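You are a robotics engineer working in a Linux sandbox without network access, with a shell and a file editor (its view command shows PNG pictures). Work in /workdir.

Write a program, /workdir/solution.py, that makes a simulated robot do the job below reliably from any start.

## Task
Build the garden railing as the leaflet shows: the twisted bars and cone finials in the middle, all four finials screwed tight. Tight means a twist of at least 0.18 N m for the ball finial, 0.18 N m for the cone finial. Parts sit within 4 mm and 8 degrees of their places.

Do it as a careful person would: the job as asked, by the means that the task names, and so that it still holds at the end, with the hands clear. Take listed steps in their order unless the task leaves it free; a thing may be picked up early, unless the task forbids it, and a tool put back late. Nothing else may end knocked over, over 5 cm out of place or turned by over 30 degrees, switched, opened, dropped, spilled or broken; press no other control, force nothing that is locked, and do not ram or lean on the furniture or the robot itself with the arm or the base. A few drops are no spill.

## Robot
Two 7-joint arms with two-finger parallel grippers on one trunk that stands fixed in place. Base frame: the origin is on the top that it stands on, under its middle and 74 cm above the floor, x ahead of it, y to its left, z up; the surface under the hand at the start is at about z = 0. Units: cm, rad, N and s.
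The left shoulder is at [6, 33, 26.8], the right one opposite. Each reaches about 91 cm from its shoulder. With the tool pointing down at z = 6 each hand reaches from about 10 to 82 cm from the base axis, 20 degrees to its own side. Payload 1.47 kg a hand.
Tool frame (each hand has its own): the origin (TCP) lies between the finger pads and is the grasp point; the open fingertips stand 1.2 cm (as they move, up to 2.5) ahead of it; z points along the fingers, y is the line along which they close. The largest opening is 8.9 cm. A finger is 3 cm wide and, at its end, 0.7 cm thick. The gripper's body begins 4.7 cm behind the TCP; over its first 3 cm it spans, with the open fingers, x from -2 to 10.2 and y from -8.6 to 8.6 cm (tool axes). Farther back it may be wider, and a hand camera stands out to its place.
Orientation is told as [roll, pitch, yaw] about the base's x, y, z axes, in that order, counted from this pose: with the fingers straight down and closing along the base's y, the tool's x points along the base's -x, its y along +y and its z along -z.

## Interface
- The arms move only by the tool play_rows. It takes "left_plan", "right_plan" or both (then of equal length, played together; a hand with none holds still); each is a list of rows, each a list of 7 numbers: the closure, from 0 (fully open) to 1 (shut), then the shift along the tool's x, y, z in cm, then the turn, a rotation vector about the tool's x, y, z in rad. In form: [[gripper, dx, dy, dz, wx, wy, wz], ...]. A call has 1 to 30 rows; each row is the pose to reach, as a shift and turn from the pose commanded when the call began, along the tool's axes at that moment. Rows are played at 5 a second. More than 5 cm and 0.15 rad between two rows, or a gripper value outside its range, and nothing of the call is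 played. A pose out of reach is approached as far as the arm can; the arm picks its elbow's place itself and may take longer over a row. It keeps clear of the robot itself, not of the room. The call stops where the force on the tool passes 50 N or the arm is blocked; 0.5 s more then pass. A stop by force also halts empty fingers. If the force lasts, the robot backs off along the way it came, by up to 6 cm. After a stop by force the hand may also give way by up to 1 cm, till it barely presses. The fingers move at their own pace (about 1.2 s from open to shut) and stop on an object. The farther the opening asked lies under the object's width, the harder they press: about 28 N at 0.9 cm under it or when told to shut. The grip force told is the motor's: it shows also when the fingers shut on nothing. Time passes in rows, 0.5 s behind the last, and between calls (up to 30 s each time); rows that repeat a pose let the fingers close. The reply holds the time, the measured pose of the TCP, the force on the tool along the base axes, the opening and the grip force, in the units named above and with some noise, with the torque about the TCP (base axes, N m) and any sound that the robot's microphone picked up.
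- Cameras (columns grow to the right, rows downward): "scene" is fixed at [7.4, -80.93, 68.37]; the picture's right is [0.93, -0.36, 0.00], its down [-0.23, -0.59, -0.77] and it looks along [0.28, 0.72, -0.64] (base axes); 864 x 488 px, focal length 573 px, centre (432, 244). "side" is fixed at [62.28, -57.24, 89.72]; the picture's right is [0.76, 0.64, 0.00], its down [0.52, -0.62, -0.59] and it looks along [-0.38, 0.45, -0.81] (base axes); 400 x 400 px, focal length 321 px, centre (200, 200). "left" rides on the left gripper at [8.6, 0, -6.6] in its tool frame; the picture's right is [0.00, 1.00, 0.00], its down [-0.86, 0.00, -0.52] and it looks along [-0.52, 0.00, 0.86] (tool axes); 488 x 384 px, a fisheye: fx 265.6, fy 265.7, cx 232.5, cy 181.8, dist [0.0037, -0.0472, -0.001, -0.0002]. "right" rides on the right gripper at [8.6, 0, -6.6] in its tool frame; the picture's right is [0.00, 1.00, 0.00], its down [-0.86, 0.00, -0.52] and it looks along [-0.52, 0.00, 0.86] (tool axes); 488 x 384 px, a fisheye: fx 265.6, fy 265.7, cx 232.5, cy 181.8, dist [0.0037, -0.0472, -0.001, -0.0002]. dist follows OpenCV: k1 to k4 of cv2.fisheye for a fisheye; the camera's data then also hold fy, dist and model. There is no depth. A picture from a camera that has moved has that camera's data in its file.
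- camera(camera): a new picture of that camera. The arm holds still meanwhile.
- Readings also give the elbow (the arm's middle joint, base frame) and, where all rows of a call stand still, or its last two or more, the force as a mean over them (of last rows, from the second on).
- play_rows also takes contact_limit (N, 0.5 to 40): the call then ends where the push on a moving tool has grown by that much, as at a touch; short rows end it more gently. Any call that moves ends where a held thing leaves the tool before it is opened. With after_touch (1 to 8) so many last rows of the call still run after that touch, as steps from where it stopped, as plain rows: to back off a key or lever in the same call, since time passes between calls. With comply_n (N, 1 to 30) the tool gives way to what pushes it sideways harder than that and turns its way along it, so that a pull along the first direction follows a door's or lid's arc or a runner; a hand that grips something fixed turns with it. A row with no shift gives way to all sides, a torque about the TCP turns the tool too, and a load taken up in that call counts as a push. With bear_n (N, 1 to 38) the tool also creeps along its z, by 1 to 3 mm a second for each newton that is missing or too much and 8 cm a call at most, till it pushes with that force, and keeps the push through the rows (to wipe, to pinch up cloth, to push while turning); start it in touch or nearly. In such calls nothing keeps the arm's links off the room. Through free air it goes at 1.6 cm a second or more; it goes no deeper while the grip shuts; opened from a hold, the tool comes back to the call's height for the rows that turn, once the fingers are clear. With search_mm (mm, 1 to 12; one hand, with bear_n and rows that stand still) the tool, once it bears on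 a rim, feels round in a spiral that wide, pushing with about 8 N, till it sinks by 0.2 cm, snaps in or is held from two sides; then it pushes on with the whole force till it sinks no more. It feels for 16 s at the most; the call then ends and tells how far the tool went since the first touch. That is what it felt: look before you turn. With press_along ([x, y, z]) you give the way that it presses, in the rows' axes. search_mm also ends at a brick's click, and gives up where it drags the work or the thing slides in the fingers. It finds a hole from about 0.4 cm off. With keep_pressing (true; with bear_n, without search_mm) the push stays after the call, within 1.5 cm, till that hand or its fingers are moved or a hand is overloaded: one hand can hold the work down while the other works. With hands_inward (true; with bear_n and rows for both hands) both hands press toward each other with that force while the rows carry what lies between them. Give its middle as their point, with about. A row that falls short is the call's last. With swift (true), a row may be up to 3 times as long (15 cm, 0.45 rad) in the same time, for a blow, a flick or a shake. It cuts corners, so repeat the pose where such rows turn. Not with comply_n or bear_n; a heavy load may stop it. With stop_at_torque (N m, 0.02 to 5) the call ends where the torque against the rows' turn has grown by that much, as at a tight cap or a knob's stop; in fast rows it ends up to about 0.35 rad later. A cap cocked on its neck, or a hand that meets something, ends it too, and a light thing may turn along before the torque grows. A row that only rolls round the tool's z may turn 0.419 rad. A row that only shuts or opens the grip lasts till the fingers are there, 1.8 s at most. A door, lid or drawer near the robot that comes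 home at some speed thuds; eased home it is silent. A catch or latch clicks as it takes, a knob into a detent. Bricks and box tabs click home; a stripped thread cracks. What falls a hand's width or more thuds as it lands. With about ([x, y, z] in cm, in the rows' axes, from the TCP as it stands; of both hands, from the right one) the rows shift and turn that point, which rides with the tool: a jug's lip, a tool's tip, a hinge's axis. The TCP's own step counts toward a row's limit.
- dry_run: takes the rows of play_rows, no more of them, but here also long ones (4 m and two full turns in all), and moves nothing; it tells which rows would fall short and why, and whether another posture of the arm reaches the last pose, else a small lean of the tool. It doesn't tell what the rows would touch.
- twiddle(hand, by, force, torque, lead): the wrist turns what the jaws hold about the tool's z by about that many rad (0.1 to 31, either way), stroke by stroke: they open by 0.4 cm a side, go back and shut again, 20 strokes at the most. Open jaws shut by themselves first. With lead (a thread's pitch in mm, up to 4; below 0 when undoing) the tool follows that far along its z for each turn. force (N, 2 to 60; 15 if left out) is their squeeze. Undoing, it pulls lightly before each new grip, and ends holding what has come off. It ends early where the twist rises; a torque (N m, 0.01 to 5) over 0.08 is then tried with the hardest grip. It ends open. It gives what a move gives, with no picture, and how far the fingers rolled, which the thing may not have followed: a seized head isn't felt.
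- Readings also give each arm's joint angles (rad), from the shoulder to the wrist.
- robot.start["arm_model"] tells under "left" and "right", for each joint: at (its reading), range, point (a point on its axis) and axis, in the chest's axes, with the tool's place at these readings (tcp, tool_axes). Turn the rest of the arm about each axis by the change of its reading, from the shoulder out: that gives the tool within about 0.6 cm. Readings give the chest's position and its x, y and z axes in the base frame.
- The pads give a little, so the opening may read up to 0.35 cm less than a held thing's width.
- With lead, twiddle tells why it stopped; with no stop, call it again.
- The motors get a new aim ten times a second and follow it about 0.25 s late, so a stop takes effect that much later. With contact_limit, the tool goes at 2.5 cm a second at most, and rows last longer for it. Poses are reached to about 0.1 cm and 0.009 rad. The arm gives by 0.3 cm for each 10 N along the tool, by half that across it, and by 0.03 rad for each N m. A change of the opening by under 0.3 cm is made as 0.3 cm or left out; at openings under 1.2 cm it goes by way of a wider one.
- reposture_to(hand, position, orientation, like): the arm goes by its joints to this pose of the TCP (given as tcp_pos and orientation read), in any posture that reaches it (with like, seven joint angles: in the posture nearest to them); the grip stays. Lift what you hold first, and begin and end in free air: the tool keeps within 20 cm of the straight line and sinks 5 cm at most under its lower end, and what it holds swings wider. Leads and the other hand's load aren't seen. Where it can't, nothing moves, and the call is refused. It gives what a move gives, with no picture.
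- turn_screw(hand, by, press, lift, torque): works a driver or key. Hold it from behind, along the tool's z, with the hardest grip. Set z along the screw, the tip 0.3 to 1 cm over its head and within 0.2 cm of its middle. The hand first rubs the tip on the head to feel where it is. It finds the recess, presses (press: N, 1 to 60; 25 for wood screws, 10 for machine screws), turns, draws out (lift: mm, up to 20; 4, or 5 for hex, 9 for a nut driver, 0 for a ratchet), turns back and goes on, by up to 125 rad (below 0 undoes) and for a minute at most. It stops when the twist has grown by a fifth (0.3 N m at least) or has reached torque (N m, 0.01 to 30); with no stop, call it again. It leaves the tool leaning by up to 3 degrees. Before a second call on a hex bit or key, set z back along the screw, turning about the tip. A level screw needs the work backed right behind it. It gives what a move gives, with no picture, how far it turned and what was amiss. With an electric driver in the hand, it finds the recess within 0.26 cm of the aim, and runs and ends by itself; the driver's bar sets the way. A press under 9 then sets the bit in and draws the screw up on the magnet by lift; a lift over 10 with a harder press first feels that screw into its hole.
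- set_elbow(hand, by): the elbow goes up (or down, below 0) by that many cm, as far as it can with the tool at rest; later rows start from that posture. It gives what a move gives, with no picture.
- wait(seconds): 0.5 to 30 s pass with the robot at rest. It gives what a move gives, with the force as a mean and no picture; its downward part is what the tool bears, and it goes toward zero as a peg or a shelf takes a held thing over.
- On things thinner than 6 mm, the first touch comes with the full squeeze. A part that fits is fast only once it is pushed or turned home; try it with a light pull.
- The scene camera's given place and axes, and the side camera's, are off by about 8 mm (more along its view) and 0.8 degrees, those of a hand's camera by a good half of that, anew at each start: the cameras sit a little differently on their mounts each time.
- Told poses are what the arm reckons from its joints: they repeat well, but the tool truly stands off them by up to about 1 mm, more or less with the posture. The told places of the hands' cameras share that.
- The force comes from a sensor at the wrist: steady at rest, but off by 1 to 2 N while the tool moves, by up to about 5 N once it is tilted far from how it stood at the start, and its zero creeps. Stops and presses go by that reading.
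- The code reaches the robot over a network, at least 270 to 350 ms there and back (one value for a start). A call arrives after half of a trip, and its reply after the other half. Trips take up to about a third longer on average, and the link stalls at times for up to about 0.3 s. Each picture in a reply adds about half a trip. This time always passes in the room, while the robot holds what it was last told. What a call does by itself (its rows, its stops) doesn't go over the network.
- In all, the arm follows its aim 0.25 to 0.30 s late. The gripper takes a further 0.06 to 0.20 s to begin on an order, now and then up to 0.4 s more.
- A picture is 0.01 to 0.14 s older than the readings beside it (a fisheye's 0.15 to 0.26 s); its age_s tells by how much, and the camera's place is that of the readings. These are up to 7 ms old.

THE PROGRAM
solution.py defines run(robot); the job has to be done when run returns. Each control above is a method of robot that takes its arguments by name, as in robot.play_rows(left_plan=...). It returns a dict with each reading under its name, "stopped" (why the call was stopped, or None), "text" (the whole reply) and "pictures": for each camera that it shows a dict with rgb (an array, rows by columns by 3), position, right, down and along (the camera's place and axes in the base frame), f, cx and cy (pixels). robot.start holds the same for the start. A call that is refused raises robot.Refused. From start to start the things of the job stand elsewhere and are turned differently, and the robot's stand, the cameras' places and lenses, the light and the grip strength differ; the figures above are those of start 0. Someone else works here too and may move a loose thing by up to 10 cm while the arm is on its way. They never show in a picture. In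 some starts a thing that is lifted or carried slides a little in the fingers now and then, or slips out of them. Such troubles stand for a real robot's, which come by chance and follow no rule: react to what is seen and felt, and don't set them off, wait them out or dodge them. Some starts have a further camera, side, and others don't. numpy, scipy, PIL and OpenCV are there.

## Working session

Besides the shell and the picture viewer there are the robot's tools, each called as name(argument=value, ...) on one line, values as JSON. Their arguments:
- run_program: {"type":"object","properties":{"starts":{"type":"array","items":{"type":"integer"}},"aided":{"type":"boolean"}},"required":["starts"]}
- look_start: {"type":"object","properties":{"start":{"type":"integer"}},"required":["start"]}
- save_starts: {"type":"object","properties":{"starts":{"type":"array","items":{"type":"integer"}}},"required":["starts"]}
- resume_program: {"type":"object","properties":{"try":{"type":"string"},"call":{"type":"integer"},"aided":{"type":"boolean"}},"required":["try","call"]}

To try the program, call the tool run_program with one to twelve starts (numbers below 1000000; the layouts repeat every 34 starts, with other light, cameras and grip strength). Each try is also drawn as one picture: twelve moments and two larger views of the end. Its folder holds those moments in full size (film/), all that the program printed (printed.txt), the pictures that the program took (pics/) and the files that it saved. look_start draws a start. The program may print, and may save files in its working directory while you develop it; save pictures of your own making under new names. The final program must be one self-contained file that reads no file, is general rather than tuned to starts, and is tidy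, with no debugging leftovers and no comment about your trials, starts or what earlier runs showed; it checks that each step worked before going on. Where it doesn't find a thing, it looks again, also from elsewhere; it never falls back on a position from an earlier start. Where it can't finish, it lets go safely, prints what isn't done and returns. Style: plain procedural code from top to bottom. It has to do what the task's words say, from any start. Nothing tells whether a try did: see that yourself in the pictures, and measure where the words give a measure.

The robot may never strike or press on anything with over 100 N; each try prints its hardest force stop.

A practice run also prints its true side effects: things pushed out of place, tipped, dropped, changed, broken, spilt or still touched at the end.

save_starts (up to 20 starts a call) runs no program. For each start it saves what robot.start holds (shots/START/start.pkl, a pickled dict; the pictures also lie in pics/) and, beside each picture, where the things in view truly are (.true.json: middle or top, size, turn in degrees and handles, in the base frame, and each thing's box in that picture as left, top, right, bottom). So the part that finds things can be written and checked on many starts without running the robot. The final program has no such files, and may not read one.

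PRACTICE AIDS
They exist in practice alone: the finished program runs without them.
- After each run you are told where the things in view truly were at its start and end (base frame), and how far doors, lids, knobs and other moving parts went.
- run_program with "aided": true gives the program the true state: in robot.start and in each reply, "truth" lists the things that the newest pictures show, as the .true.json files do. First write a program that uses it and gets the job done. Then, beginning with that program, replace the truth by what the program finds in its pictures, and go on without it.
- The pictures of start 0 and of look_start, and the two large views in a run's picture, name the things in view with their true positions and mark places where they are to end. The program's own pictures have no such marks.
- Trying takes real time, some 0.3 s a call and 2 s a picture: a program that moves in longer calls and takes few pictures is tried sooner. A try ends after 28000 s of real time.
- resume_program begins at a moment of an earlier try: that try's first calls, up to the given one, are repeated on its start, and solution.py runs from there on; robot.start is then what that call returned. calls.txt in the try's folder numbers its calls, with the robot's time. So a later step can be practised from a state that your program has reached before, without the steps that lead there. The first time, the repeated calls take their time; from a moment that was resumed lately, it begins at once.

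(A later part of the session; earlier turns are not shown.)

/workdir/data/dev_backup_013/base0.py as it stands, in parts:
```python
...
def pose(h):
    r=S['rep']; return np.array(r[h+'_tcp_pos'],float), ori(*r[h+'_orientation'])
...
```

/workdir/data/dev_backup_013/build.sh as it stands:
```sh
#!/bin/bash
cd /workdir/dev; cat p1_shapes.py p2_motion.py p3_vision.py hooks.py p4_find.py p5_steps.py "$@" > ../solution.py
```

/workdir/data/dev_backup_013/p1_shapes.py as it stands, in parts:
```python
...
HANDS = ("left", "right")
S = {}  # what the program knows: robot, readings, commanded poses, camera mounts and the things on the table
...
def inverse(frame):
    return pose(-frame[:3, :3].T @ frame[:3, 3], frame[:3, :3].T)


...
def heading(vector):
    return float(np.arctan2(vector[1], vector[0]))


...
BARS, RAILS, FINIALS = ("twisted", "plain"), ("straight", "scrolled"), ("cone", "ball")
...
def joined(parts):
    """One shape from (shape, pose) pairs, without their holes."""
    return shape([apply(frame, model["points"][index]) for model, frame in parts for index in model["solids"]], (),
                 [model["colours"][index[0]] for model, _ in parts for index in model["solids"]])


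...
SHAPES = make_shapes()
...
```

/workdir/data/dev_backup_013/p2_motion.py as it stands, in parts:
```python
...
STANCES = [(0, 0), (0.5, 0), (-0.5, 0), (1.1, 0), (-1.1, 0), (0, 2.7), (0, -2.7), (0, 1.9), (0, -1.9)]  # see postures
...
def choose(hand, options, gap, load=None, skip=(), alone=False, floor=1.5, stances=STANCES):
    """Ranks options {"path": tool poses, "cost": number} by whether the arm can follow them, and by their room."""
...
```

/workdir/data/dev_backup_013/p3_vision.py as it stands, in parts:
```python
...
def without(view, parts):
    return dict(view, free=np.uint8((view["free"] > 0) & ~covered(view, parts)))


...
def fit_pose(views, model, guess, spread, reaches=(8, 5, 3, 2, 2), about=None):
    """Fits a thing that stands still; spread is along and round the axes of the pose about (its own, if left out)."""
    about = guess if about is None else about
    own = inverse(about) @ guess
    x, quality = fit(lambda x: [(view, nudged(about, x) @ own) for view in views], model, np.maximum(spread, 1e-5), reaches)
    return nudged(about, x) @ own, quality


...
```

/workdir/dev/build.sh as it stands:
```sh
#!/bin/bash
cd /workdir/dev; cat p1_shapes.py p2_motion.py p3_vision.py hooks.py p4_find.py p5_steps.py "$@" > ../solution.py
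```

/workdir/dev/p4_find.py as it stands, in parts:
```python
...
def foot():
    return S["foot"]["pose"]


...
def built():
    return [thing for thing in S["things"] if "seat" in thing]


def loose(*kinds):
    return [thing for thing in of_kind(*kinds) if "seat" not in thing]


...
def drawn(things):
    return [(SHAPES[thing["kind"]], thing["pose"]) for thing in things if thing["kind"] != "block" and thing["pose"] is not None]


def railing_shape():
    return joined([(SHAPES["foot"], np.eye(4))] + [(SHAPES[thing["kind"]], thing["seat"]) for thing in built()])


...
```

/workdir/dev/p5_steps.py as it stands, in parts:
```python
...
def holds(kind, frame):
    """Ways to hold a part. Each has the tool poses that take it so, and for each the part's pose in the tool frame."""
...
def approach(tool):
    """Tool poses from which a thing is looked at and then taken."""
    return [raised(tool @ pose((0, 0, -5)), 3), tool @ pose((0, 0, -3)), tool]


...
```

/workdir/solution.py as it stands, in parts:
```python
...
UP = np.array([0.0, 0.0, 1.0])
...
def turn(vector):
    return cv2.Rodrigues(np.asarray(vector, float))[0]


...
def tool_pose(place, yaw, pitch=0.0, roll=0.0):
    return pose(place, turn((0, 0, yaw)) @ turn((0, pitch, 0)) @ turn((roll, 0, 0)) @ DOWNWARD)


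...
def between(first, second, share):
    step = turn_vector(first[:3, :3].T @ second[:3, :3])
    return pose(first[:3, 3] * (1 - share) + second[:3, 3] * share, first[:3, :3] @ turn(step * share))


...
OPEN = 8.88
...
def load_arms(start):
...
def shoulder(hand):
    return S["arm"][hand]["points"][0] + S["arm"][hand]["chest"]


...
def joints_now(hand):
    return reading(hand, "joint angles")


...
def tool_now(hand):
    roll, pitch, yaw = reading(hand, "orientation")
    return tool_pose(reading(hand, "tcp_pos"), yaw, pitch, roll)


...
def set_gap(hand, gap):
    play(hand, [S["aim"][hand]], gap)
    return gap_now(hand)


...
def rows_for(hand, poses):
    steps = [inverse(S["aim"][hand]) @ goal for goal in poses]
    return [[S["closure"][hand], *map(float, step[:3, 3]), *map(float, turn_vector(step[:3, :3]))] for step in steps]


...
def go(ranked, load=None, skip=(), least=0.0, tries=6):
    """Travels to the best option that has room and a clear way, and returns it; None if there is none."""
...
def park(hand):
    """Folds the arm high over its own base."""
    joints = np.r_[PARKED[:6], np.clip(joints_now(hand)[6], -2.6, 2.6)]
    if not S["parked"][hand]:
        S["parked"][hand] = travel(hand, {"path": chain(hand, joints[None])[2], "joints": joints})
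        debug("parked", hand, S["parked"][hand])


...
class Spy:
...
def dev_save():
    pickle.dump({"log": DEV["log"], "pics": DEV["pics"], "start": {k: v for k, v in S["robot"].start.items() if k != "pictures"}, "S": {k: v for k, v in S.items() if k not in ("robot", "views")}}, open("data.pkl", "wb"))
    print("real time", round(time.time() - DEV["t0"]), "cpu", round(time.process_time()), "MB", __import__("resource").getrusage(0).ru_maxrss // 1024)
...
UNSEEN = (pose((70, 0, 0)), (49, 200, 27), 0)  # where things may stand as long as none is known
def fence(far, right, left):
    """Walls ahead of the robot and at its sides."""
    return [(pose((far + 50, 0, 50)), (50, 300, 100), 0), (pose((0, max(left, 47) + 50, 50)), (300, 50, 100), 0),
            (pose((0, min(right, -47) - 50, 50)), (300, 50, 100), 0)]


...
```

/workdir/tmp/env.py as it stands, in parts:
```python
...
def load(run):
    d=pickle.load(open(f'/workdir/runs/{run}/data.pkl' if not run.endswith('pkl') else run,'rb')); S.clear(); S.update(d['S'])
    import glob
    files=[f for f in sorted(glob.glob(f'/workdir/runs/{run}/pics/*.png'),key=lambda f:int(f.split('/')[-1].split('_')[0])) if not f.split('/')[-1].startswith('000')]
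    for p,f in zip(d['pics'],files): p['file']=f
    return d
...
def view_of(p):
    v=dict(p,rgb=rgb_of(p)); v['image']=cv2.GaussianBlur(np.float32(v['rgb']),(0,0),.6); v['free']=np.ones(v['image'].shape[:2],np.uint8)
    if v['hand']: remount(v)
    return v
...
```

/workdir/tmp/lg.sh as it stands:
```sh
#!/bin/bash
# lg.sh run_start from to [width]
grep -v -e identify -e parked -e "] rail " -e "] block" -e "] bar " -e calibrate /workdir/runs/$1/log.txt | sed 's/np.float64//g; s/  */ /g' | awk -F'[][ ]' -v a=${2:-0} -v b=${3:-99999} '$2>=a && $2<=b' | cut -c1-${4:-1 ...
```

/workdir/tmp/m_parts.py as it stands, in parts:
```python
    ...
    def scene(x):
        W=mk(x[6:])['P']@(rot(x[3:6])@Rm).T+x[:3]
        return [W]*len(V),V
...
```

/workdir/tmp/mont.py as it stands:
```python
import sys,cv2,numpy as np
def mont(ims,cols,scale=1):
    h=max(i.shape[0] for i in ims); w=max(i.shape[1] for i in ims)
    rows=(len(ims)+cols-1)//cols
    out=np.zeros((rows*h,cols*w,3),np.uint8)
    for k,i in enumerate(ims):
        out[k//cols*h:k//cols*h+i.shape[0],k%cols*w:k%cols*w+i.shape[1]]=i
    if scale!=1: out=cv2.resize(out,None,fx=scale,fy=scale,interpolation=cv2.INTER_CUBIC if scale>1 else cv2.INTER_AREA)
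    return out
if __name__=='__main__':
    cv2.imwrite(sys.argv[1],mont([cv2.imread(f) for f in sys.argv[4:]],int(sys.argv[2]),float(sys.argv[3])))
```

View /workdir/tmp/a.png

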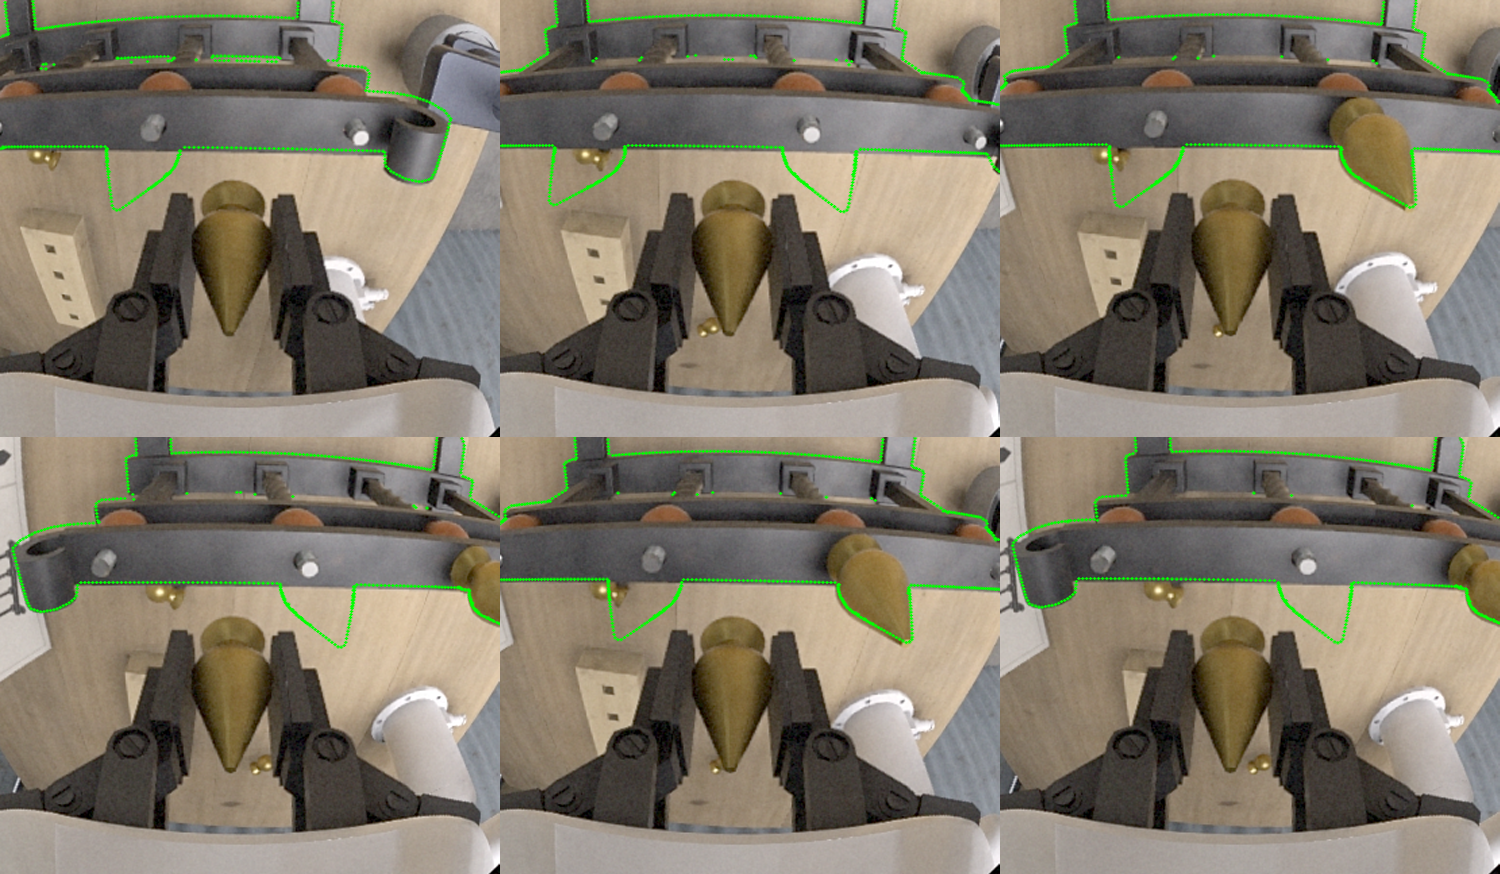

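```bash
cd /workdir; cat > tmp/t6.py <<'E'
exec(open('/workdir/tmp/env.py').read())
d=load('014_start136'); F=foot().copy()
cones=[t for t in built() if t['kind']=='cone']; print([t['seat'][:3,3] for t in cones])
S['things']=[t for t in S['things'] if not (t['kind']=='cone' and t['seat'][0,3]>0)]
held=inverse(d['pics'][124]['tool'])@pose(d['pics'][124]['tool'][:3,3]-(0,0,3.48))
for pair in ((124,125),(126,127),(124,),(125,),(119,),(132,)):
    views=[without(view_of(d['pics'][i]),[(SHAPES['cone'],d['pics'][i]['tool']@held)]*(i in range(124,128))) for i in pair]
    for name,model in (('all',railing_shape()),('foot',SHAPES['foot']),('top',joined([(SHAPES[t['kind']],t['seat']) for t in built() if t['kind'] not in BARS]))):
        out=[]
        for dx in (-.3,0,.3):
            vs=views if name!='foot' else [without(v,drawn(built())) for v in views]
            fr,q=fit_pose(vs,model,F@pose((dx,0,0)),(0.5,0.5,0,0,0,0.03)); r=inverse(F)@fr
            out.append(f"{r[:2,3]} {heading(r[:3,0]):.3f} {q:.2f}")
        print(pair,name,*out)
E
python3 tmp/t6.py
```

```text
[array([ 4. ,  0. , 19.3]), array([-4. ,  0. , 19.3])]
(124, 125) all [0.009 0.164] -0.002 0.78 [0.009 0.164] -0.002 0.78 [0.01  0.164] -0.002 0.78
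(124, 125) foot [-0.018  0.132] 0.001 1.00 [-0.017  0.133] 0.001 1.00 [-0.017  0.133] 0.001 1.00
(124, 125) top [0.027 0.167] -0.002 0.67 [0.025 0.167] -0.002 0.67 [0.027 0.167] -0.002 0.67
(126, 127) all [0.018 0.162] -0.001 0.77 [0.018 0.161] -0.001 0.77 [0.02  0.161] -0.001 0.77
(126, 127) foot [-0.005  0.116] 0.001 0.99 [-0.004  0.116] 0.001 0.99 [-0.004  0.116] 0.001 0.99
(126, 127) top [0.052 0.165] -0.001 0.68 [0.05  0.165] -0.001 0.68 [0.054 0.165] -0.001 0.68
(124,) all [0.001 0.162] -0.002 0.78 [0.002 0.162] -0.002 0.78 [0.004 0.162] -0.002 0.78
(124,) foot [-0.029  0.144] 0.002 1.00 [-0.028  0.145] 0.002 1.00 [-0.025  0.145] 0.002 1.00
(124,) top [0.028 0.164] -0.002 0.66 [0.03  0.164] -0.002 0.66 [0.032 0.164] -0.002 0.67
(125,) all [0.01  0.165] -0.001 0.79 [0.011 0.165] -0.001 0.79 [0.01  0.165] -0.001 0.79
(125,) foot [-0.004  0.12 ] 0.001 1.00 [-0.005  0.12 ] 0.001 1.00 [-0.001  0.12 ] 0.001 1.00
(125,) top [0.013 0.173] -0.002 0.65 [0.011 0.173] -0.002 0.66 [0.014 0.172] -0.002 0.65
(119,) all [0.084 0.138] -0.001 0.88 [0.085 0.139] -0.001 0.88 [0.084 0.138] -0.001 0.88
(119,) foot [0.053 0.139] 0.002 0.92 [0.055 0.141] 0.002 0.92 [0.056 0.141] 0.002 0.92
(119,) top [0.082 0.143] -0.002 0.84 [0.084 0.144] -0.002 0.84 [0.085 0.144] -0.002 0.84
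(132,) all [0.047 0.129] -0.002 0.88 [0.049 0.129] -0.002 0.88 [0.047 0.128] -0.002 0.89
(132,) foot [0.021 0.138] 0.001 0.93 [0.024 0.138] 0.001 0.92 [0.026 0.138] 0.001 0.93
(132,) top [0.037 0.134] -0.003 0.81 [0.039 0.134] -0.003 0.81 [0.038 0.134] -0.003 0.81
```

```bash
cd /workdir; python3 - <<'E'
import pickle,glob,numpy as np
for f in sorted(glob.glob('runs/014_start*/data.pkl')):
    S=pickle.load(open(f,'rb'))['S']; F=S['foot']['pose'][:3,:3]; n=open(f.replace('data.pkl','log.txt')).read().count('] railing')
    print(f[9:17],n,np.abs(F.T@F-np.eye(3)).max(), max(np.abs(t['pose'][:3,:3].T@t['pose'][:3,:3]-np.eye(3)).max() for t in S['things'] if t['pose'] is not None and 'seat' not in t and t['kind']!='foot'), [np.abs(a[:3,:3].T@a[:3,:3]-np.eye(3)).max() for a in S['aim'].values()])
E
tmp/lg.sh 014_start141 740 900 170 | grep -v -e refit | head -60
```

```text
start136 44 8.167799769864814e-12 1.1102230246251565e-16 [np.float64(9.992007221626409e-16), np.float64(5.35811470763363e-17)]
start137 21 1.9505248267659425e-06 6.661338147750939e-16 [np.float64(6.661338147750939e-16), np.float64(1.1102230246251565e-16)]
start139 10 2.2097990104441578e-11 1.1102230246251565e-15 [np.float64(6.661338147750939e-16), np.float64(1.1102230246251565e-16)]
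start140 27 3.21737797230881e-05 2.220446049250313e-16 [np.float64(4.1718224656530136e-17), np.float64(5.271817038621821e-16)]
start141 22 7.207095532368868e-06 4.440892098500626e-16 [np.float64(4.440892098500626e-16), np.float64(2.220446049250313e-16)]
start144 18 1.6478527431473822e-07 4.440892098500626e-16 [np.float64(1.1102230246251565e-15), np.float64(7.24979387433942e-17)]
start153 13 2.590589964768242e-10 4.440892098500626e-16 [np.float64(6.661338147750939e-16), np.float64(6.661338147750939e-16)]
start158 16 1.4586258867410606e-08 4.440892098500626e-16 [np.float64(1.3322676295501878e-15), np.float64(2.220446049250313e-16)]
[743 p80] refused it found no way there; nothing moved
[743 p80] option failed [ 9.13 -21.706 10.719] 1.2523364782333375
[743 p80] refused it found no way there; nothing moved
[743 p80] option failed [ 8.287 -21.48 10.719] 1.2523364782333375
[752 p80] option failed [ 9.747 -22.323 10.719] 0.7580168151855469
[752 p80] option failed [ 7.443 -21.706 10.719] 0.6024057388305666
[752 p80] PLAN knuckle 4.0 right 2.2 2.4 False [ 8.287 -23.166 -0. ]
[756 p80] option failed [ 8.287 -19.9 10.15 ] 1.2512777328491214
[758 p80] refused it found no way there; nothing moved
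[758 p80] option failed [ 9.92 -20.338 10.15 ] 1.173604774475098
[760 p80] refused it found no way there; nothing moved
[760 p80] option failed [ 11.115 -21.533 10.15 ] 0.8425571823120117
[760 p80] refused it found no way there; nothing moved
[760 p80] option failed [ 11.553 -23.166 10.15 ] 0.3079374313354494
[760 p80] PLAN knuckle 4.0 right 2.1 1.2 False [ 8.287 -23.166 -0. ]
[773 p80] MOVE [9.95, -21.77, 11.93] [0.0, 0.304, 0.527] F [1.7, -0.5, -0.4] gap 5.28 right hand out of reach, approached as far as the arm can: row 4 (row 4: the arm wou
[773 p80] option failed [ 9.747 -22.323 10.719] 0.47398386383056657
[773 p80] option failed [ 7.443 -21.706 10.719] 0.05999861145019547
[773 p80] PLAN knuckle 4.0 right 1.7 2.4 False [ 8.287 -23.166 -0. ]
[779 p80] refused it found no way there; nothing moved
[779 p80] option failed [ 11.115 -21.533 10.15 ] 0.8425571823120117
[779 p80] refused it found no way there; nothing moved
[779 p80] option failed [ 9.92 -20.338 10.15 ] 0.5044942893981935
[779 p80] option failed [ 8.287 -19.9 10.15 ] 0.43658409500122086
[779 p80] refused it found no way there; nothing moved
[779 p80] option failed [ 11.553 -23.166 10.15 ] 0.3092878341674806
[779 p80] PLAN knuckle 4.0 right -0.5 1.2 False [ 8.287 -23.166 -0. ]
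[789 p80] option failed [ 9.13 -21.706 10.719] 1.2523364782333375
[789 p80] option failed [ 8.287 -21.48 10.719] 1.2523364782333375
[793 p80] option failed [ 9.747 -22.323 10.719] 0.7580168151855469
[793 p80] option failed [ 7.443 -21.706 10.719] 0.6024057388305666
[793 p80] PLAN knuckle 4.0 right -1.7 4.2 False [ 8.287 -23.166 -0. ]
[802 p80] option failed [ 6.826 -22.323 10.719] 0.17880551807810507
[802 p80] option failed [ 9.13 -21.706 10.719] 0.6062011480331421
[802 p80] option failed [ 8.287 -21.48 10.719] 0.6062006711959839
[804 p80] refused it found no way there; nothing moved
[804 p80] option failed [ 7.443 -21.706 10.719] 0.6024057388305666
[809 p80] option failed [ 9.747 -22.323 10.719] 0.6062016248703003
[809 p80] PLAN knuckle 4.0 right -1.7 4.2 False [ 8.287 -23.166 -0. ]
[818 p80] option failed [ 6.826 -22.323 10.719] 0.17880551807810507
[826 p80] MOVE [9.95, -21.86, 11.84] [0.002, 0.3, 0.525] F [1.7, 0.1, -0.7] gap 3.95 right hand out of reach, approached as far as the arm can: row 6 (row 6: the arm woul
[826 p80] option failed [ 9.747 -22.323 10.719] 0.47398386383056657
[826 p80] option failed [ 7.443 -21.706 10.719] 0.05999861145019547
[826 p80] PLAN knuckle 4.0 right -1.8 2.4 False [ 8.287 -23.166 -0. ]
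[836 p80] option failed [ 8.287 -19.9 10.15 ] 1.2512777328491214
[836 p80] option failed [ 9.92 -20.338 10.15 ] 1.173604774475098
[837 p80] refused it found no way there; nothing moved
[837 p80] option failed [ 11.115 -21.533 10.15 ] 0.8425571823120117
[837 p80] refused it found no way there; nothing moved
[837 p80] option failed [ 11.553 -23.166 10.15 ] 0.3079374313354494
[837 p80] PLAN knuckle 4.0 right -2.3 2.4 False [ 8.287 -23.166 -0. ]
[847 p80] refused it found no way there; nothing moved
[847 p80] option failed [ 11.115 -21.533 10.15 ] 0.8425571823120117
[847 p80] refused it found no way there; nothing moved
[847 p80] option failed [ 9.92 -20.338 10.15 ] 0.5044942893981935
[847 p80] option failed [ 8.287 -19.9 10.15 ] 0.43658409500122086
[847 p80] refused it found no way there; nothing moved
[847 p80] option failed [ 11.553 -23.166 10.15 ] 0.3092878341674806
[847 p80] PLAN knuckle 4.0 right -5.7 4.2 False [ 8.287 -23.166 -0. ]
[858 p80] option failed [ 6.826 -22.323 10.719] 0.17880551807810507
```

```bash
cd /workdir; grep -n "left the fingers" runs/014_start140/log.txt; tmp/lg.sh 014_start140 780 925 190 | grep -v -e "option failed" -e refused | tail -32
```

```text
248:[818 p77] ASTRAY the cone finial has left the fingers
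[782 p74] over [ 0.036 -0.01 ]
[782 p74] TRUE scrolled rail [23.5, -12.0, 22.1] [20.4, 23.8] -90.0 2
[786 p74] in -0.73 [23.5, -12.04, 21.4] [0.001, 0.002, -1.573] F [-0.2, 0.3, -4.8] gap 2.4
[788 p74] down 0.05 [23.54, -12.01, 20.48] [0.0, 0.004, -1.573] F [-0.1, 0.2, -4.3] gap 2.4
[794 p75] railing [0.138 0.011] 0.79
[794 p75] check scrolled [((-0.09), 0.77), ((0.83), 0.06), ((1.51), 0.02), ((2.31), 0.0), ((2.73), -0.01), ((3.39), 0.07)]
[794 p75] TRUE scrolled rail [23.5, -12.0, 20.1] [18.5, 21.7] -90.0 0
[794 p75] PLAN cone -4.0 right 6.7 0.0 True [27.127 12.535 1.7 ]
[807 p76] refit cone [ 0.013 -0.107 -0. ] 1.76 0.94 0.87
[811 p77] refit cone [ 0.014 -0.011 0. ] 1.76 0.9 0.89
[811 p77] TRUE cone finial [29.5, 11.5, 1.2] [-0.6, 2.9] 67.0 101
[816 p77] grip [29.52, 11.41, 3.04] [0.002, 0.503, -0.402] F [0.2, 0.7, 0.6] gap 2.67
[818 p77] MOVE [29.52, 11.42, 7.13] [0.003, 0.501, -0.401] F [0.0, 0.3, -0.1] gap 0.0 stopped in row 5 (right hand): the held thing left the tool; the commanded pose is now the measured one
[818 p77] ASTRAY the cone finial has left the fingers
[851 p85] railing [ 0.011 -0.017] 0.86
[851 p85] stock lea[60.3 -8.8 0. ] foo[ 23.5 -11.9 0. ] blo[42.5 7.4 -0. ] bal[23.6 22.2 0. ] con[24.4 31.2 1.7]L con[27. 12.8 1.7]L bal[19.9 11.5 1.2]L
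[851 p85] PLAN cone -4.0 left 6.3 0.0 True [26.97 12.846 1.7 ]
[870 p86] refit cone [-0.042 -0.027 0. ] 1.76 0.76 0.89
[874 p87] refit cone [0.022 0.039 0. ] 1.76 0.69 0.92
[874 p87] TRUE cone finial [29.4, 11.7, 1.2] [-0.6, 2.9] 65.0 101
[880 p87] grip [28.91, 11.91, 2.71] [0.0, 0.0, -0.45] F [-0.2, 0.7, -0.4] gap 2.67
[895 p87] landed -0.03 [46.05, 31.08, 2.68] [0.002, 0.0, 1.658] F [-0.5, 0.6, -0.6] gap 2.67
[899 p87] PLAN cone -4.0 left 5.5 0.0 True [24.428 31.163 1.7 ]
[912 p88] refit cone [-0.096 -0.027 -0. ] 1.76 0.79 0.9
[915 p89] refit cone [0.016 0.059 0. ] 1.76 0.68 0.88
[915 p89] TRUE cone finial [22.8, 33.1, 1.2] [-0.6, 2.9] -140.0 101
[921 p89] grip [23.02, 32.81, 2.75] [-0.003, 0.0, 2.276] F [-0.3, 0.8, -0.1] gap 2.67
[923 p89] ASTRAY there is no way for the cone finial
```

```bash
cd /workdir; cat > tmp/t7.py <<'E'
exec(open('/workdir/tmp/env.py').read())
import glob,collections
seen=collections.Counter()
for f in sorted(glob.glob('runs/01[34]_start*/data.pkl')):
    d=load(f); last=d['start']
    for e in d['log']:
        t=e.get('text','')
        if e['call']=='dry_run' and 'every row is in reach' not in t or 'out of reach' in t:
            h='left' if 'left_plan' in e['args'] else 'right'
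            k=' '.join(l for l in t.split('\n') if not l.startswith(('clock','left_','right_','chest')))
            key=(f[5:17],h,tuple(np.round(last[h+'_tcp_pos'])))
            if key not in seen: print(key,last[h+'_joint angles'],k[:420])
            seen[key]+=1
        if 'left_joint angles' in e: last=e
E
python3 tmp/t7.py | sed 's/np.float64//g' | head -30
```

```text
('014_start136', 'left', ((11.0), (-16.0), (24.0))) [1.243, 0.084, 0.225, 1.909, -0.021, 1.155, 2.0] left hand out of reach, approached as far as the arm can: row 1 (row 1: the arm would meet the other arm; short by 2.8 cm and 0.0 rad) left joints allow a turn about the tool's z of: [0.349, -1.047]
('014_start137', 'left', ((9.0), (-17.0), (8.0))) [1.377, 0.262, 0.061, 2.199, 0.464, 0.616, 1.585] left hand out of reach, approached as far as the arm can: row 2 (row 2: the arm would meet the other arm; short by 3.2 cm and 0.0 rad) left joints allow a turn about the tool's z of: [1.92, 0.0]
('014_start137', 'left', ((9.0), (-17.0), (13.0))) [1.375, 0.169, 0.051, 2.171, 0.412, 0.731, 1.649] left hand out of reach, approached as far as the arm can: row 1 (row 1: the arm would meet the other arm; short by 3.8 cm and 0.0 rad) left joints allow a turn about the tool's z of: [1.92, 0.0]
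('014_start137', 'left', ((10.0), (-17.0), (10.0))) [1.339, 0.223, 0.079, 2.208, 0.443, 0.648, 1.59] left hand out of reach, approached as far as the arm can: row 2 (row 2: the arm would meet the other arm; short by 1.2 cm and 0.0 rad) left joints allow a turn about the tool's z of: [0.524, 0.0]
('014_start137', 'left', ((10.0), (-17.0), (16.0))) [1.33, 0.11, 0.072, 2.157, 0.382, 0.805, 1.669] left hand out of reach, approached as far as the arm can: row 1 (row 1: the arm would meet the other arm; short by 3.9 cm and 0.0 rad) left joints allow a turn about the tool's z of: [0.524, 0.0]
('014_start137', 'left', ((10.0), (-11.0), (48.0))) [1.169, -0.096, 0.134, 1.464, 0.307, 1.688, -1.269] left hand out of reach, approached as far as the arm can: row 7 (row 7: the arm would meet the other arm; short by 2.1 cm and 0.0 rad) left joints allow a turn about the tool's z of: [1.571, 0.0]
('014_start141', 'right', ((10.0), (-22.0), (11.0))) [2.37, -0.656, -1.098, 2.787, 2.717, -0.948, -1.939] right hand would fall short: row 1, 2 (row 1: the arm would meet the robot's body; short by 2.6 cm and 0.0 rad; no clear posture reaches the last pose from here)
('014_start141', 'right', ((12.0), (-16.0), (24.0))) [2.491, -0.691, -0.984, 2.374, 2.85, -1.347, 1.23] right hand out of reach, approached as far as the arm can: row 4 (row 4: the arm would meet the robot's body; short by 1.4 cm and 0.0 rad) right joints allow a turn about the tool's z of: [0.524, 0.0] head pan, tilt: [-0.148, 1.08]
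('014_start141', 'right', ((13.0), (-12.0), (32.0))) [2.566, -0.546, -1.031, 2.051, 2.946, -1.534, 1.133] right hand out of reach, approached as far as the arm can: row 6 (row 6: the arm would meet the robot's body; short by 1.2 cm and 0.0 rad) right joints allow a turn about the tool's z of: [0.524, 0.0] head pan, tilt: [-0.148, 1.08]
('014_start153', 'right', ((80.0), (-17.0), (17.0))) [0.278, 0.974, -0.061, 0.819, -0.105, 1.087, 0.513] right hand out of reach, approached as far as the arm can: row 8 (row 8: the arm is stretched; short by 1.1 cm and 0.0 rad) right joints allow a turn about the tool's z of: [2.618, -3.491]
```

```bash
cd /workdir; python3 - <<'E'
import pickle,numpy as np
T=pickle.load(open('data/truth.pkl','rb'))
out=[]
for k,v in T.items():
    for t in v:
        c=np.array(t['centre'][:2])
        if t['name'] in ('bar block','rail rest','railing leaflet'): continue
        d=min(np.hypot(*(c-(6,s*33))) for s in (1,-1)); d0=np.hypot(*c)
        if d<18.5 or d0<14 or min(np.hypot(*(c-(6,s*33))) for s in (1,-1))>74: out.append((round(d,1),k,t['name'],t['centre'],t['yaw'],t['tilt'],round(d0)))
for o in sorted(out): print(*o)
E
python3 - <<'E'
import pickle,glob,json
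for s in (0,1,2,3):
    st=pickle.load(open(f'/workdir/shots/{s}/start.pkl','rb')); print(s,[k for k in st if k not in('pictures',)][-6:], st['chest position'], st['arm_model']['left']['point'][0], st['arm_model']['right']['point'][0]) 
print(json.load(open(glob.glob('/workdir/shots/3/pics/*scene.true.json')[0]))[-3:] if isinstance(json.load(open(glob.glob('/workdir/shots/3/pics/*scene.true.json')[0])),list) else 0)
E
```

```text
10.1 10 copper knuckle [9.5, -23.5, 1.5] -20.0 0 25
10.1 21 copper knuckle [12.7, -40.5, 1.5] -87.0 0 42
10.2 5 copper knuckle [8.4, -23.1, 1.5] -121.0 0 25
10.4 31 ball finial [10.9, 23.8, 1.2] -111.0 87 26
10.5 3 copper knuckle [15.7, -36.9, 1.5] 173.0 0 40
10.5 11 copper knuckle [2.7, -43.0, 1.5] 5.0 0 43
10.5 29 cone finial [12.6, 24.8, 2.8] -91.0 0 28
10.6 12 copper knuckle [14.5, -39.4, 1.5] 115.0 0 42
10.6 15 cone finial [16.3, 30.6, 1.2] -140.0 101 35
10.8 10 cone finial [16.8, 33.8, 1.2] 180.0 101 38
10.9 8 ball finial [13.3, 24.9, 2.0] -92.0 0 28
11.0 23 copper knuckle [5.0, -44.0, 1.5] 62.0 0 44
11.0 33 copper knuckle [6.4, -22.0, 1.5] 126.0 0 23
11.3 2 cone finial [17.3, 33.4, 2.8] -129.0 0 38
11.3 22 copper knuckle [2.7, -22.2, 1.5] 35.0 0 22
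11.5 28 ball finial [14.3, 25.0, 2.0] -61.0 0 29
11.5 31 ball finial [17.5, 32.5, 2.0] -78.0 0 37
11.8 7 cone finial [16.3, 27.2, 1.2] -147.0 101 32
11.9 2 ball finial [15.2, 25.4, 2.0] -56.0 0 30
12.0 6 cone finial [13.2, 23.4, 1.2] -26.0 101 27
12.0 6 copper knuckle [16.5, -38.8, 1.5] 83.0 0 42
12.0 32 cone finial [16.2, 26.7, 2.8] -99.0 0 31
12.4 15 copper knuckle [7.0, -20.6, 1.5] -65.0 0 22
12.6 13 copper knuckle [13.4, -22.8, 1.5] -55.0 0 26
12.6 14 copper knuckle [15.6, -24.9, 1.5] 84.0 0 29
12.8 8 cone finial [18.6, 30.7, 2.8] -85.0 0 36
12.8 18 copper knuckle [17.5, -27.4, 1.5] -147.0 0 33
12.9 1 cone finial [18.9, 33.3, 1.2] 23.0 101 38
12.9 20 copper knuckle [9.2, -20.5, 1.5] 86.0 0 22
13.0 8 copper knuckle [5.7, -20.0, 1.5] -32.0 0 21
13.0 26 cone finial [19.0, 32.1, 2.8] -102.0 0 37
13.3 21 cone finial [18.6, 28.9, 2.8] -114.0 0 34
13.3 28 copper knuckle [17.9, -39.0, 1.5] -37.0 0 43
13.4 5 ball finial [17.2, 25.6, 2.0] -127.0 0 31
13.4 24 copper knuckle [18.0, -27.1, 1.5] -108.0 0 33
13.6 32 ball finial [18.7, 38.0, 2.0] -92.0 0 42
13.8 19 cone finial [16.9, 24.6, 2.8] -88.0 0 30
13.9 9 cone finial [19.8, 31.1, 2.8] -77.0 0 37
14.0 31 cone finial [18.4, 39.6, 1.2] 164.0 101 44
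14.1 0 cone finial [16.7, 23.8, 1.2] 96.0 101 29
14.1 23 cone finial [18.7, 26.9, 1.2] -98.0 101 33
14.2 30 copper knuckle [19.9, -35.8, 1.5] -11.0 0 41
14.3 11 cone finial [16.4, 23.2, 1.2] 93.0 101 28
14.3 26 copper knuckle [15.7, -43.5, 1.5] -138.0 0 46
14.4 9 copper knuckle [5.9, -18.6, 1.5] 67.0 0 20
14.4 22 cone finial [16.1, 22.8, 1.2] -68.0 101 28
14.4 30 copper knuckle [8.9, -18.9, 1.5] -50.0 0 21
14.8 32 copper knuckle [15.9, -22.0, 1.5] 31.0 0 27
15.0 15 copper knuckle [12.1, -46.7, 1.5] 58.0 0 48
15.3 3 copper knuckle [21.2, -34.3, 1.5] -8.0 0 40
15.8 18 ball finial [13.0, 18.8, 1.2] 11.0 87 23
16.1 1 copper knuckle [8.8, -17.1, 1.5] 156.0 0 19
16.2 14 ball finial [15.8, 20.1, 1.2] -143.0 87 26
16.3 1 copper knuckle [22.1, -35.3, 1.5] -33.0 0 42
16.3 19 ball finial [22.1, 30.6, 2.0] -75.0 0 38
16.3 20 copper knuckle [22.3, -33.3, 1.5] 90.0 0 40
16.4 2 ball finial [12.2, 17.8, 1.2] 169.0 87 22
16.4 5 ball finial [11.0, 17.4, 1.2] 167.0 87 21
16.4 5 copper knuckle [17.7, -44.5, 1.5] -172.0 0 48
16.4 17 scrolled rail [6.7, 16.6, 1.6] 18.0 0 18
16.5 12 ball finial [19.6, 23.6, 2.0] -109.0 0 31
16.5 28 copper knuckle [22.5, -33.5, 1.5] 39.0 0 40
16.6 31 copper knuckle [10.6, -17.0, 1.5] 113.0 0 20
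16.8 4 cone finial [22.8, 33.1, 1.2] -140.0 101 40
16.9 12 cone finial [22.5, 36.6, 1.2] -44.0 101 43
16.9 19 ball finial [11.2, 16.9, 1.2] 10.0 87 20
16.9 21 copper knuckle [12.4, -48.6, 1.5] 9.0 0 50
17.0 8 ball finial [18.7, 21.7, 2.0] -76.0 0 29
17.0 25 ball finial [11.9, 48.9, 2.0] -94.0 0 50
17.0 30 cone finial [22.8, 30.7, 1.2] -1.0 101 38
17.1 19 copper knuckle [6.5, -50.1, 1.5] -151.0 0 51
17.2 8 copper knuckle [14.0, -17.8, 1.5] 62.0 0 23
17.4 13 copper knuckle [13.9, -17.5, 1.5] 166.0 0 22
17.4 14 copper knuckle [10.5, -49.8, 1.5] -175.0 0 51
17.4 27 copper knuckle [20.3, -43.0, 1.5] -81.0 0 48
17.7 0 copper knuckle [11.6, -16.2, 1.5] 59.0 0 20
17.7 7 foot rail [22.7, -27.0, 2.3] 86.0 0 35
17.7 21 copper knuckle [23.3, -36.7, 1.5] -48.0 0 43
17.8 32 copper knuckle [22.9, -38.7, 1.5] 155.0 0 45
17.9 3 ball finial [20.8, 23.0, 1.2] 146.0 87 31
17.9 30 copper knuckle [19.7, -44.5, 1.5] -19.0 0 49
18.0 10 copper knuckle [21.4, -42.3, 1.5] -47.0 0 47
18.4 19 copper knuckle [24.2, -36.0, 1.5] 150.0 0 43
18.4 28 cone finial [20.4, 21.6, 1.2] -127.0 101 30
22.0 10 cone finial [5.6, 11.0, 1.2] 156.0 101 12
24.1 12 copper knuckle [8.9, -9.1, 1.5] 112.0 0 13
25.3 25 copper knuckle [4.0, 7.8, 1.5] -122.0 0 9
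26.1 32 copper knuckle [7.8, -7.0, 1.5] 95.0 0 10
26.6 3 cone finial [12.0, 7.1, 2.8] -95.0 0 14
27.2 33 ball finial [10.9, 6.2, 1.2] -41.0 87 13
28.0 31 copper knuckle [12.5, -5.8, 1.5] -26.0 0 14
31.1 29 ball finial [11.0, 2.3, 2.0] -75.0 0 11
31.2 4 copper knuckle [9.9, -2.0, 1.5] 33.0 0 10
31.7 2 copper knuckle [12.3, -1.9, 1.5] -8.0 0 12
31.8 25 copper knuckle [13.3, 2.0, 1.5] -26.0 0 13
32.5 17 copper knuckle [8.9, 0.6, 1.5] -150.0 0 9
32.9 28 copper knuckle [10.5, 0.4, 1.5] -85.0 0 11
75.1 17 ball finial [75.0, 3.4, 2.0] -171.0 0 75
75.8 17 twisted bar [80.1, -17.0, 10.3] 167.0 0 82
0 ['right_finger_force', 'right_joint angles', 'right_elbow', 'chest position', 'chest axes', 'arm_model'] [-0.0, 0.01, 26.79] [6.0, 33.0, 0.0] [6.0, -33.0, 0.0]
1 ['right_finger_force', 'right_joint angles', 'right_elbow', 'chest position', 'chest axes', 'arm_model'] [-0.01, 0.0, 26.81] [6.0, 33.0, 0.0] [6.0, -33.0, 0.0]
2 ['right_finger_force', 'right_joint angles', 'right_elbow', 'chest position', 'chest axes', 'arm_model'] [0.01, 0.0, 26.79] [6.0, 33.0, 0.0] [6.0, -33.0, 0.0]
3 ['right_finger_force', 'right_joint angles', 'right_elbow', 'chest position', 'chest axes', 'arm_model'] [0.01, -0.01, 26.79] [6.0, 33.0, 0.0] [6.0, -33.0, 0.0]
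0
```

```bash
cd /workdir; sed -i 's|    return pose(-frame\[:3, :3\].T @ frame\[:3, 3\], frame\[:3, :3\].T)|    return np.linalg.inv(frame)|' dev/p1_shapes.py; grep -n -A2 "def inverse" dev/p1_shapes.py; cat > tmp/t8.py <<'E'
exec(open('/workdir/tmp/env.py').read())
d=load('014_start141'); S['failed']=[]; print(S['edges'])
th=[t for t in loose('knuckle') if t['pose'][0,3]<10][0]; print(th['pose'][:3,3])
for hand in HANDS:
  for hold in holds('knuckle',th['pose'])[:5]:
    grips=[{"path":approach(t),"cost":0,'k':k} for k,t in enumerate(hold['tools'])]
    for st in STANCES:
        r=choose(hand,grips,hold['open'],skip=[th],alone=True,stances=[st])
        if r and max(o['room'] for o in r)>0: o=max(r,key=lambda o:o['room']); print(hand,round(hold['cost'],1),st,o['k'],round(o['room'],2),o['joints'].round(1))
E
python3 tmp/t8.py; cat dev/exp_common.py | head -40; cat tmp/reach.py | head -30
```

```text
53:def inverse(frame):
54-    return np.linalg.inv(frame)
55-
[np.float64(78.0), np.float64(-78.0), np.float64(63.0)]
[  8.287 -23.166  -0.   ]
right 1.2 (0, 2.7) 1 0.47 [ 2.4 -0.7 -1.1  2.8  2.7 -1.   1.2]
right 1.2 (0, -2.7) 4 0.06 [ 0.3 -0.7  1.1  2.8 -2.7 -1.  -1.2]
right 1.2 (0, 2.7) 7 0.76 [ 2.4 -0.7 -1.1  2.8  2.7 -1.  -1.9]
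right 1.2 (0, -2.7) 8 1.25 [-0.2 -0.5  1.1  2.7 -2.7 -1.   2.6]
right 2.4 (0.5, 0) 3 0.44 [ 1.  -0.5  0.5  2.9  0.1  1.3  2.9]
right 2.4 (-0.5, 0) 2 0.5 [ 1.6 -0.5 -0.5  2.9 -0.1  1.3 -2.9]
right 2.4 (1.1, 0) 1 0.84 [-0.2 -1.   1.1  2.9  0.7  1.7  2.7]
right 2.4 (-1.1, 0) 1 0.84 [ 1.8 -0.9 -1.1  2.9 -0.5  1.4 -2.3]
right 2.4 (0, -2.7) 3 0.44 [-0.5 -0.7  1.8  2.5 -2.7 -1.1 -0.8]
right 2.4 (0, 0) 9 1.25 [ 1.5 -0.4  0.   2.9 -0.1  1.3 -0.1]
right 2.4 (0.5, 0) 9 1.26 [ 1.  -0.5  0.5  2.9  0.1  1.3 -0.2]
right 2.4 (-0.5, 0) 9 1.26 [ 2.  -0.5 -0.5  2.9 -0.2  1.3  0.1]
right 2.4 (1.1, 0) 8 1.26 [ 0.1 -0.8  1.1  2.8  0.6  1.5 -0.5]
right 2.4 (-1.1, 0) 9 1.26 [ 2.5 -0.8 -1.1  2.8 -0.6  1.5  0.5]
right 2.4 (0, -2.7) 9 0.51 [-0.5 -0.7  1.8  2.5 -2.7 -1.1  2.4]

KIND={'foot rail':'foot','plain bar':'plain','twisted bar':'twisted','copper knuckle':'knuckle','straight rail':'straight','scrolled rail':'scrolled','ball finial':'ball','cone finial':'cone','bar block':'block','rail rest':'rest'}
HALF={'foot':2.3,'plain':9.5,'twisted':9.5,'knuckle':1.5,'straight':.4,'scrolled':1.6,'ball':1.95,'cone':2.75,'block':2,'rest':.6}
def true_pose(t):
    k=KIND[t['name']]; y=np.radians(t['yaw']); R=turn((0,0,y))@turn((np.radians(t['tilt']),0,0))
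    return pose(np.array(t['centre'])-R[:,2]*HALF[k],R)
def begin(robot):
    S.clear(); S.update(robot=Spy(robot),arm={},things=[],room=[],mount={h:np.zeros(6) for h in HANDS})
    keep(robot.start)
    if 'arm_model' in robot.start: load_arms(robot.start)
    else:
        st=pickle.load(open('/workdir/shots/0/start.pkl','rb')); load_arms(st)
    S['aim']={h:tool_now(h) for h in HANDS}; S['closure']={h:0. if gap_now(h)>8.5 else (1. if reading(h,'finger_force')>5 else 1-gap_now(h)/OPEN) for h in HANDS}
def truth_things(tr):
    S['things']=[{'kind':KIND[t['name']],'name':t['name'],'pose':true_pose(t)} for t in tr if t['name'] in KIND]
    S['room']=[(pose((66,3,13)),(10,21,13.5),0),(pose((85,0,50)),(10,200,100),0),(pose((0,80,50)),(200,10,100),0)]
def named(n): return [t for t in S['things'] if t['name']==n or t['kind']==n]
def say(tag,h):
    r=S['reply']; debug(tag,r[h+'_tcp_pos'],r[h+'_orientation'],'F',r[h+'_contact_force'],'T',r[h+'_wrist_torque'],'gap',r[h+'_finger_gap'],r[h+'_finger_force'],(r['stopped'] or '')[:60],[l for l in r['text'].split('\n') if not l.startswith(('clock','left','right','chest','stopped in'))])
def goto(h,T,load=None,skip=()):
    o=go(choose(h,[{'path':[T],'cost':0}],gap_now(h),load,skip),load,skip)
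    if o is None: raise Stuck(f'no way {T[:3,3]}')
def calibrate(h,foot):
    c=foot['pose'][:3,3]+UP*2; az=heading(c-shoulder(h)); sg=1 if h=='left' else -1; V=[]
    for rel,pitch,roll,right in ((.9,.5,0,.35),(.9,-.1,0,-.3),(2.3,.3,.35,0),(3.7,.55,0,-.3),(3.7,0,0,.3),(5.2,.3,-.35,0)):
        opts=[{'path':[facing(c,d,az+sg*(rel+a),pitch,roll,right)],'cost':abs(a)+(d-30)*.1} for a in(0,.3,-.3) for d in(30,34,38,43)]
        if go(choose(h,opts,OPEN),least=1): V.append(look(h))
    if not V: return
    def arr(x): return [(dict(v,eye=nudged(v['told'],x[3:9])),nudged(foot['pose'],(x[0],x[1],0,0,0,x[2]))) for v in V]
    x,q=fit(arr,SHAPES['foot'],[1,1,.1]+[.5]*3+[.01]*3,(12,8,6,4,3,2,2))
    S['mount'][h]=x[3:9]; foot['pose']=arr(x)[0][1]; debug('cal',h,len(V),x,q,foot['pose'][:3,3],np.degrees(heading(foot['pose'][:3,0])))
def restore(run_dir):
    d=pickle.load(open(f'/workdir/runs/{run_dir}/data.pkl','rb'))
    for k in ('mount','things','room'): S[k]=d['S'][k]
    return d
def tr(name): return [(t['centre'],t['yaw'],t['tilt']) for t in DEV['truth'] if name in t['name']]
exec(open('/workdir/tmp/env.py').read())
np.set_printoptions(precision=1,suppress=True,linewidth=200)
S.update(pickle.load(open(f'/workdir/data/S_012_start136.pkl','rb')))
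S['things']=[]; S['room']=[]
for r in (10.3,12,14,17,20,23,26):
    for cam in (1.57,3.14):
        o=[]
        for tilt in (-0.6,-0.3,0,0.3,0.6,0.9):
            p=shoulder('left')*(1,1,0)+(r,0,2)
            t=pose(p,turn((0,tilt,0))@tool_pose((0,0,0),cam+.4*(cam==0))[:3,:3])
            res=choose('left',[{'path':[t],'cost':0}],5.3,alone=True,floor=3)
            o.append(f"{res[0]['room']:5.1f}({res[0]['joints'][2]:4.1f} {res[0]['joints'][3]:3.1f} {res[0]['joints'][4]:4.1f} {res[0]['joints'][5]:4.1f})" if res else '            -            ')
        print(r,cam,*o)
```

```bash
cd /workdir; cat > dev/e7.py <<'E'

def run(robot):
    robot = Spy(robot)
    S.clear()
    S.update(robot=robot, reply=robot.start, arm={}, things=[], room=[], failed=[], hold=None, busy="left",
             mount={hand: np.zeros(6) for hand in HANDS}, parked=dict.fromkeys(HANDS, False), closure=dict.fromkeys(HANDS, 0.0))
    S["aim"] = {hand: tool_now(hand) for hand in HANDS}
    load_arms(robot.start)
    S["room"] = [UNSEEN, *fence(68, 0, 0)]
    for hand in ("right", "left", "right"):
        park(hand)
    h = "right"; rng = np.random.default_rng(1); out = []
    base = shoulder(h) * (1, 1, 0)
    S["room"] = []
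    for yaw0 in (np.pi, np.pi - 1.6, np.pi + 1.6):
        go(choose(h, [{"path": [tool_pose((40, -25, 36), yaw0)], "cost": 0}], OPEN, stances=STANCES[:1]))
        set_gap(h, 5.3)
        for n in range(260):
            mode = n % 4
            if mode < 2:
                az = rng.uniform(-1.2, 1.7); out_dir = np.array([np.cos(az), np.sin(az), 0]); z = rng.choice([3, 3, 8, 14, 22, 30])
                a, b = base + 30 * out_dir + UP * z, base + 5 * out_dir + UP * z
                R = turn(np.cross(UP, out_dir) * rng.uniform(-0.2, 0.8) + out_dir * rng.uniform(-0.4, 0.4)) @ tool_pose((0, 0, 0), az + yaw0 + rng.uniform(-0.8, 0.8))[:3, :3]
            else:
                z = rng.choice([3, 3, 10, 20, 35, 45])
                b = np.array([6, 33, z]) if mode == 2 else np.array([rng.uniform(-4, 40), rng.choice([0, 33]), z])
                az = rng.uniform(-1.5, -0.5) if b[1] > 1 else rng.uniform(-1.5, 0)
                if b[1] < 1: b[0] = -2
                d = np.array([np.cos(az), np.sin(az), 0]); a, b = b + 32 * d, b + 5 * d
                R = turn(np.r_[rng.uniform(-0.4, 0.4, 2), 0]) @ tool_pose((0, 0, 0), heading(a - base) + yaw0 + rng.uniform(-0.8, 0.8))[:3, :3]
            A, B = pose(a, R), pose(b, R)
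            poses = [between(S["aim"][h], A, (k + 1) / 8) for k in range(8)] + [between(A, B, (k + 1) / 22) for k in range(22)]
            try:
                t = S["robot"].r.dry_run(right_plan=rows_for(h, poses))["text"]
            except S["robot"].Refused as e:
                t = "refused " + str(e)
            out.append((mode, joints_now(h), joints_now("left"), S["aim"][h], poses, t))
    pickle.dump(out, open("probe.pkl", "wb"))
    go(choose(h, [{"path": [tool_pose((40, -25, 36), np.pi)], "cost": 0}], OPEN, stances=STANCES[:1]))
    dev_save()
E
dev/build.sh e7.py; python3 -c "import ast;ast.parse(open('solution.py').read())"
```

```text
(no output)
```

run_program(starts=[0], aided=true)

```text
start 0: the program ran to its end; ended at 320 s after 787 calls; force stops 0; side effects: none; picture: runs/015_start0/film.png
truly, at the start (base frame, cm): foot rail middle [28.2, 1.2, 2.3], turned -176.0 degrees; plain bar middle [41.8, 36.2, 10.3], turned -91.0 degrees; copper knuckle middle [11.6, -16.2, 1.5], turned 59.0 degrees; twisted bar middle [41.9, 41.2, 10.3], turned -91.0 degrees; copper knuckle middle [22.9, -14.6, 1.5], turned 48.0 degrees; twisted bar middle [41.7, 31.2, 10.3], turned -91.0 degrees; copper knuckle middle [25.4, -43.0, 1.5], turned -121.0 degrees; plain bar middle [41.6, 26.2, 10.3], turned -91.0 degrees; copper knuckle middle [17.1, -10.9, 1.5], turned 127.0 degrees; straight rail middle [38.4, -28.4, 1.6], turned -91.0 degrees; scrolled rail middle [50.2, -27.6, 1.6], turned 77.0 degrees; ball finial middle [41.1, 14.2, 1.2], turned 62.0 degrees; cone finial middle [32.8, 38.0, 1.2], turned -18.0 degrees; cone finial middle [16.7, 23.8, 1.2], turned 96.0 degrees; ball finial middle [26.9, 43.5, 1.2], turned -36.0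 degrees; bar block middle [41.8, 33.7, 2.0], turned -91.0 degrees
truly, at the end (base frame, cm): foot rail middle [28.2, 1.2, 2.3], turned -176.0 degrees; plain bar middle [41.8, 36.2, 10.3], turned -91.0 degrees; copper knuckle middle [11.6, -16.2, 1.5], turned 59.0 degrees; twisted bar middle [41.9, 41.2, 10.3], turned -91.0 degrees; copper knuckle middle [22.9, -14.6, 1.5], turned 48.0 degrees; twisted bar middle [41.7, 31.2, 10.3], turned -91.0 degrees; copper knuckle middle [25.4, -43.0, 1.5], turned -121.0 degrees; plain bar middle [41.6, 26.2, 10.3], turned -91.0 degrees; copper knuckle middle [17.1, -10.9, 1.5], turned 127.0 degrees; straight rail middle [38.4, -28.4, 1.6], turned -91.0 degrees; scrolled rail middle [50.2, -27.6, 1.6], turned 77.0 degrees; ball finial middle [41.1, 14.2, 1.2], turned 62.0 degrees; cone finial middle [32.8, 38.0, 1.2], turned -18.0 degrees; cone finial middle [16.7, 23.8, 1.2], turned 96.0 degrees; ball finial middle [26.9, 43.5, 1.2], turned -36.0 degrees; bar block middle [41.8, 33.7, 2.0], turned -91.0 degrees
real time 708 cpu 4 MB 110
```

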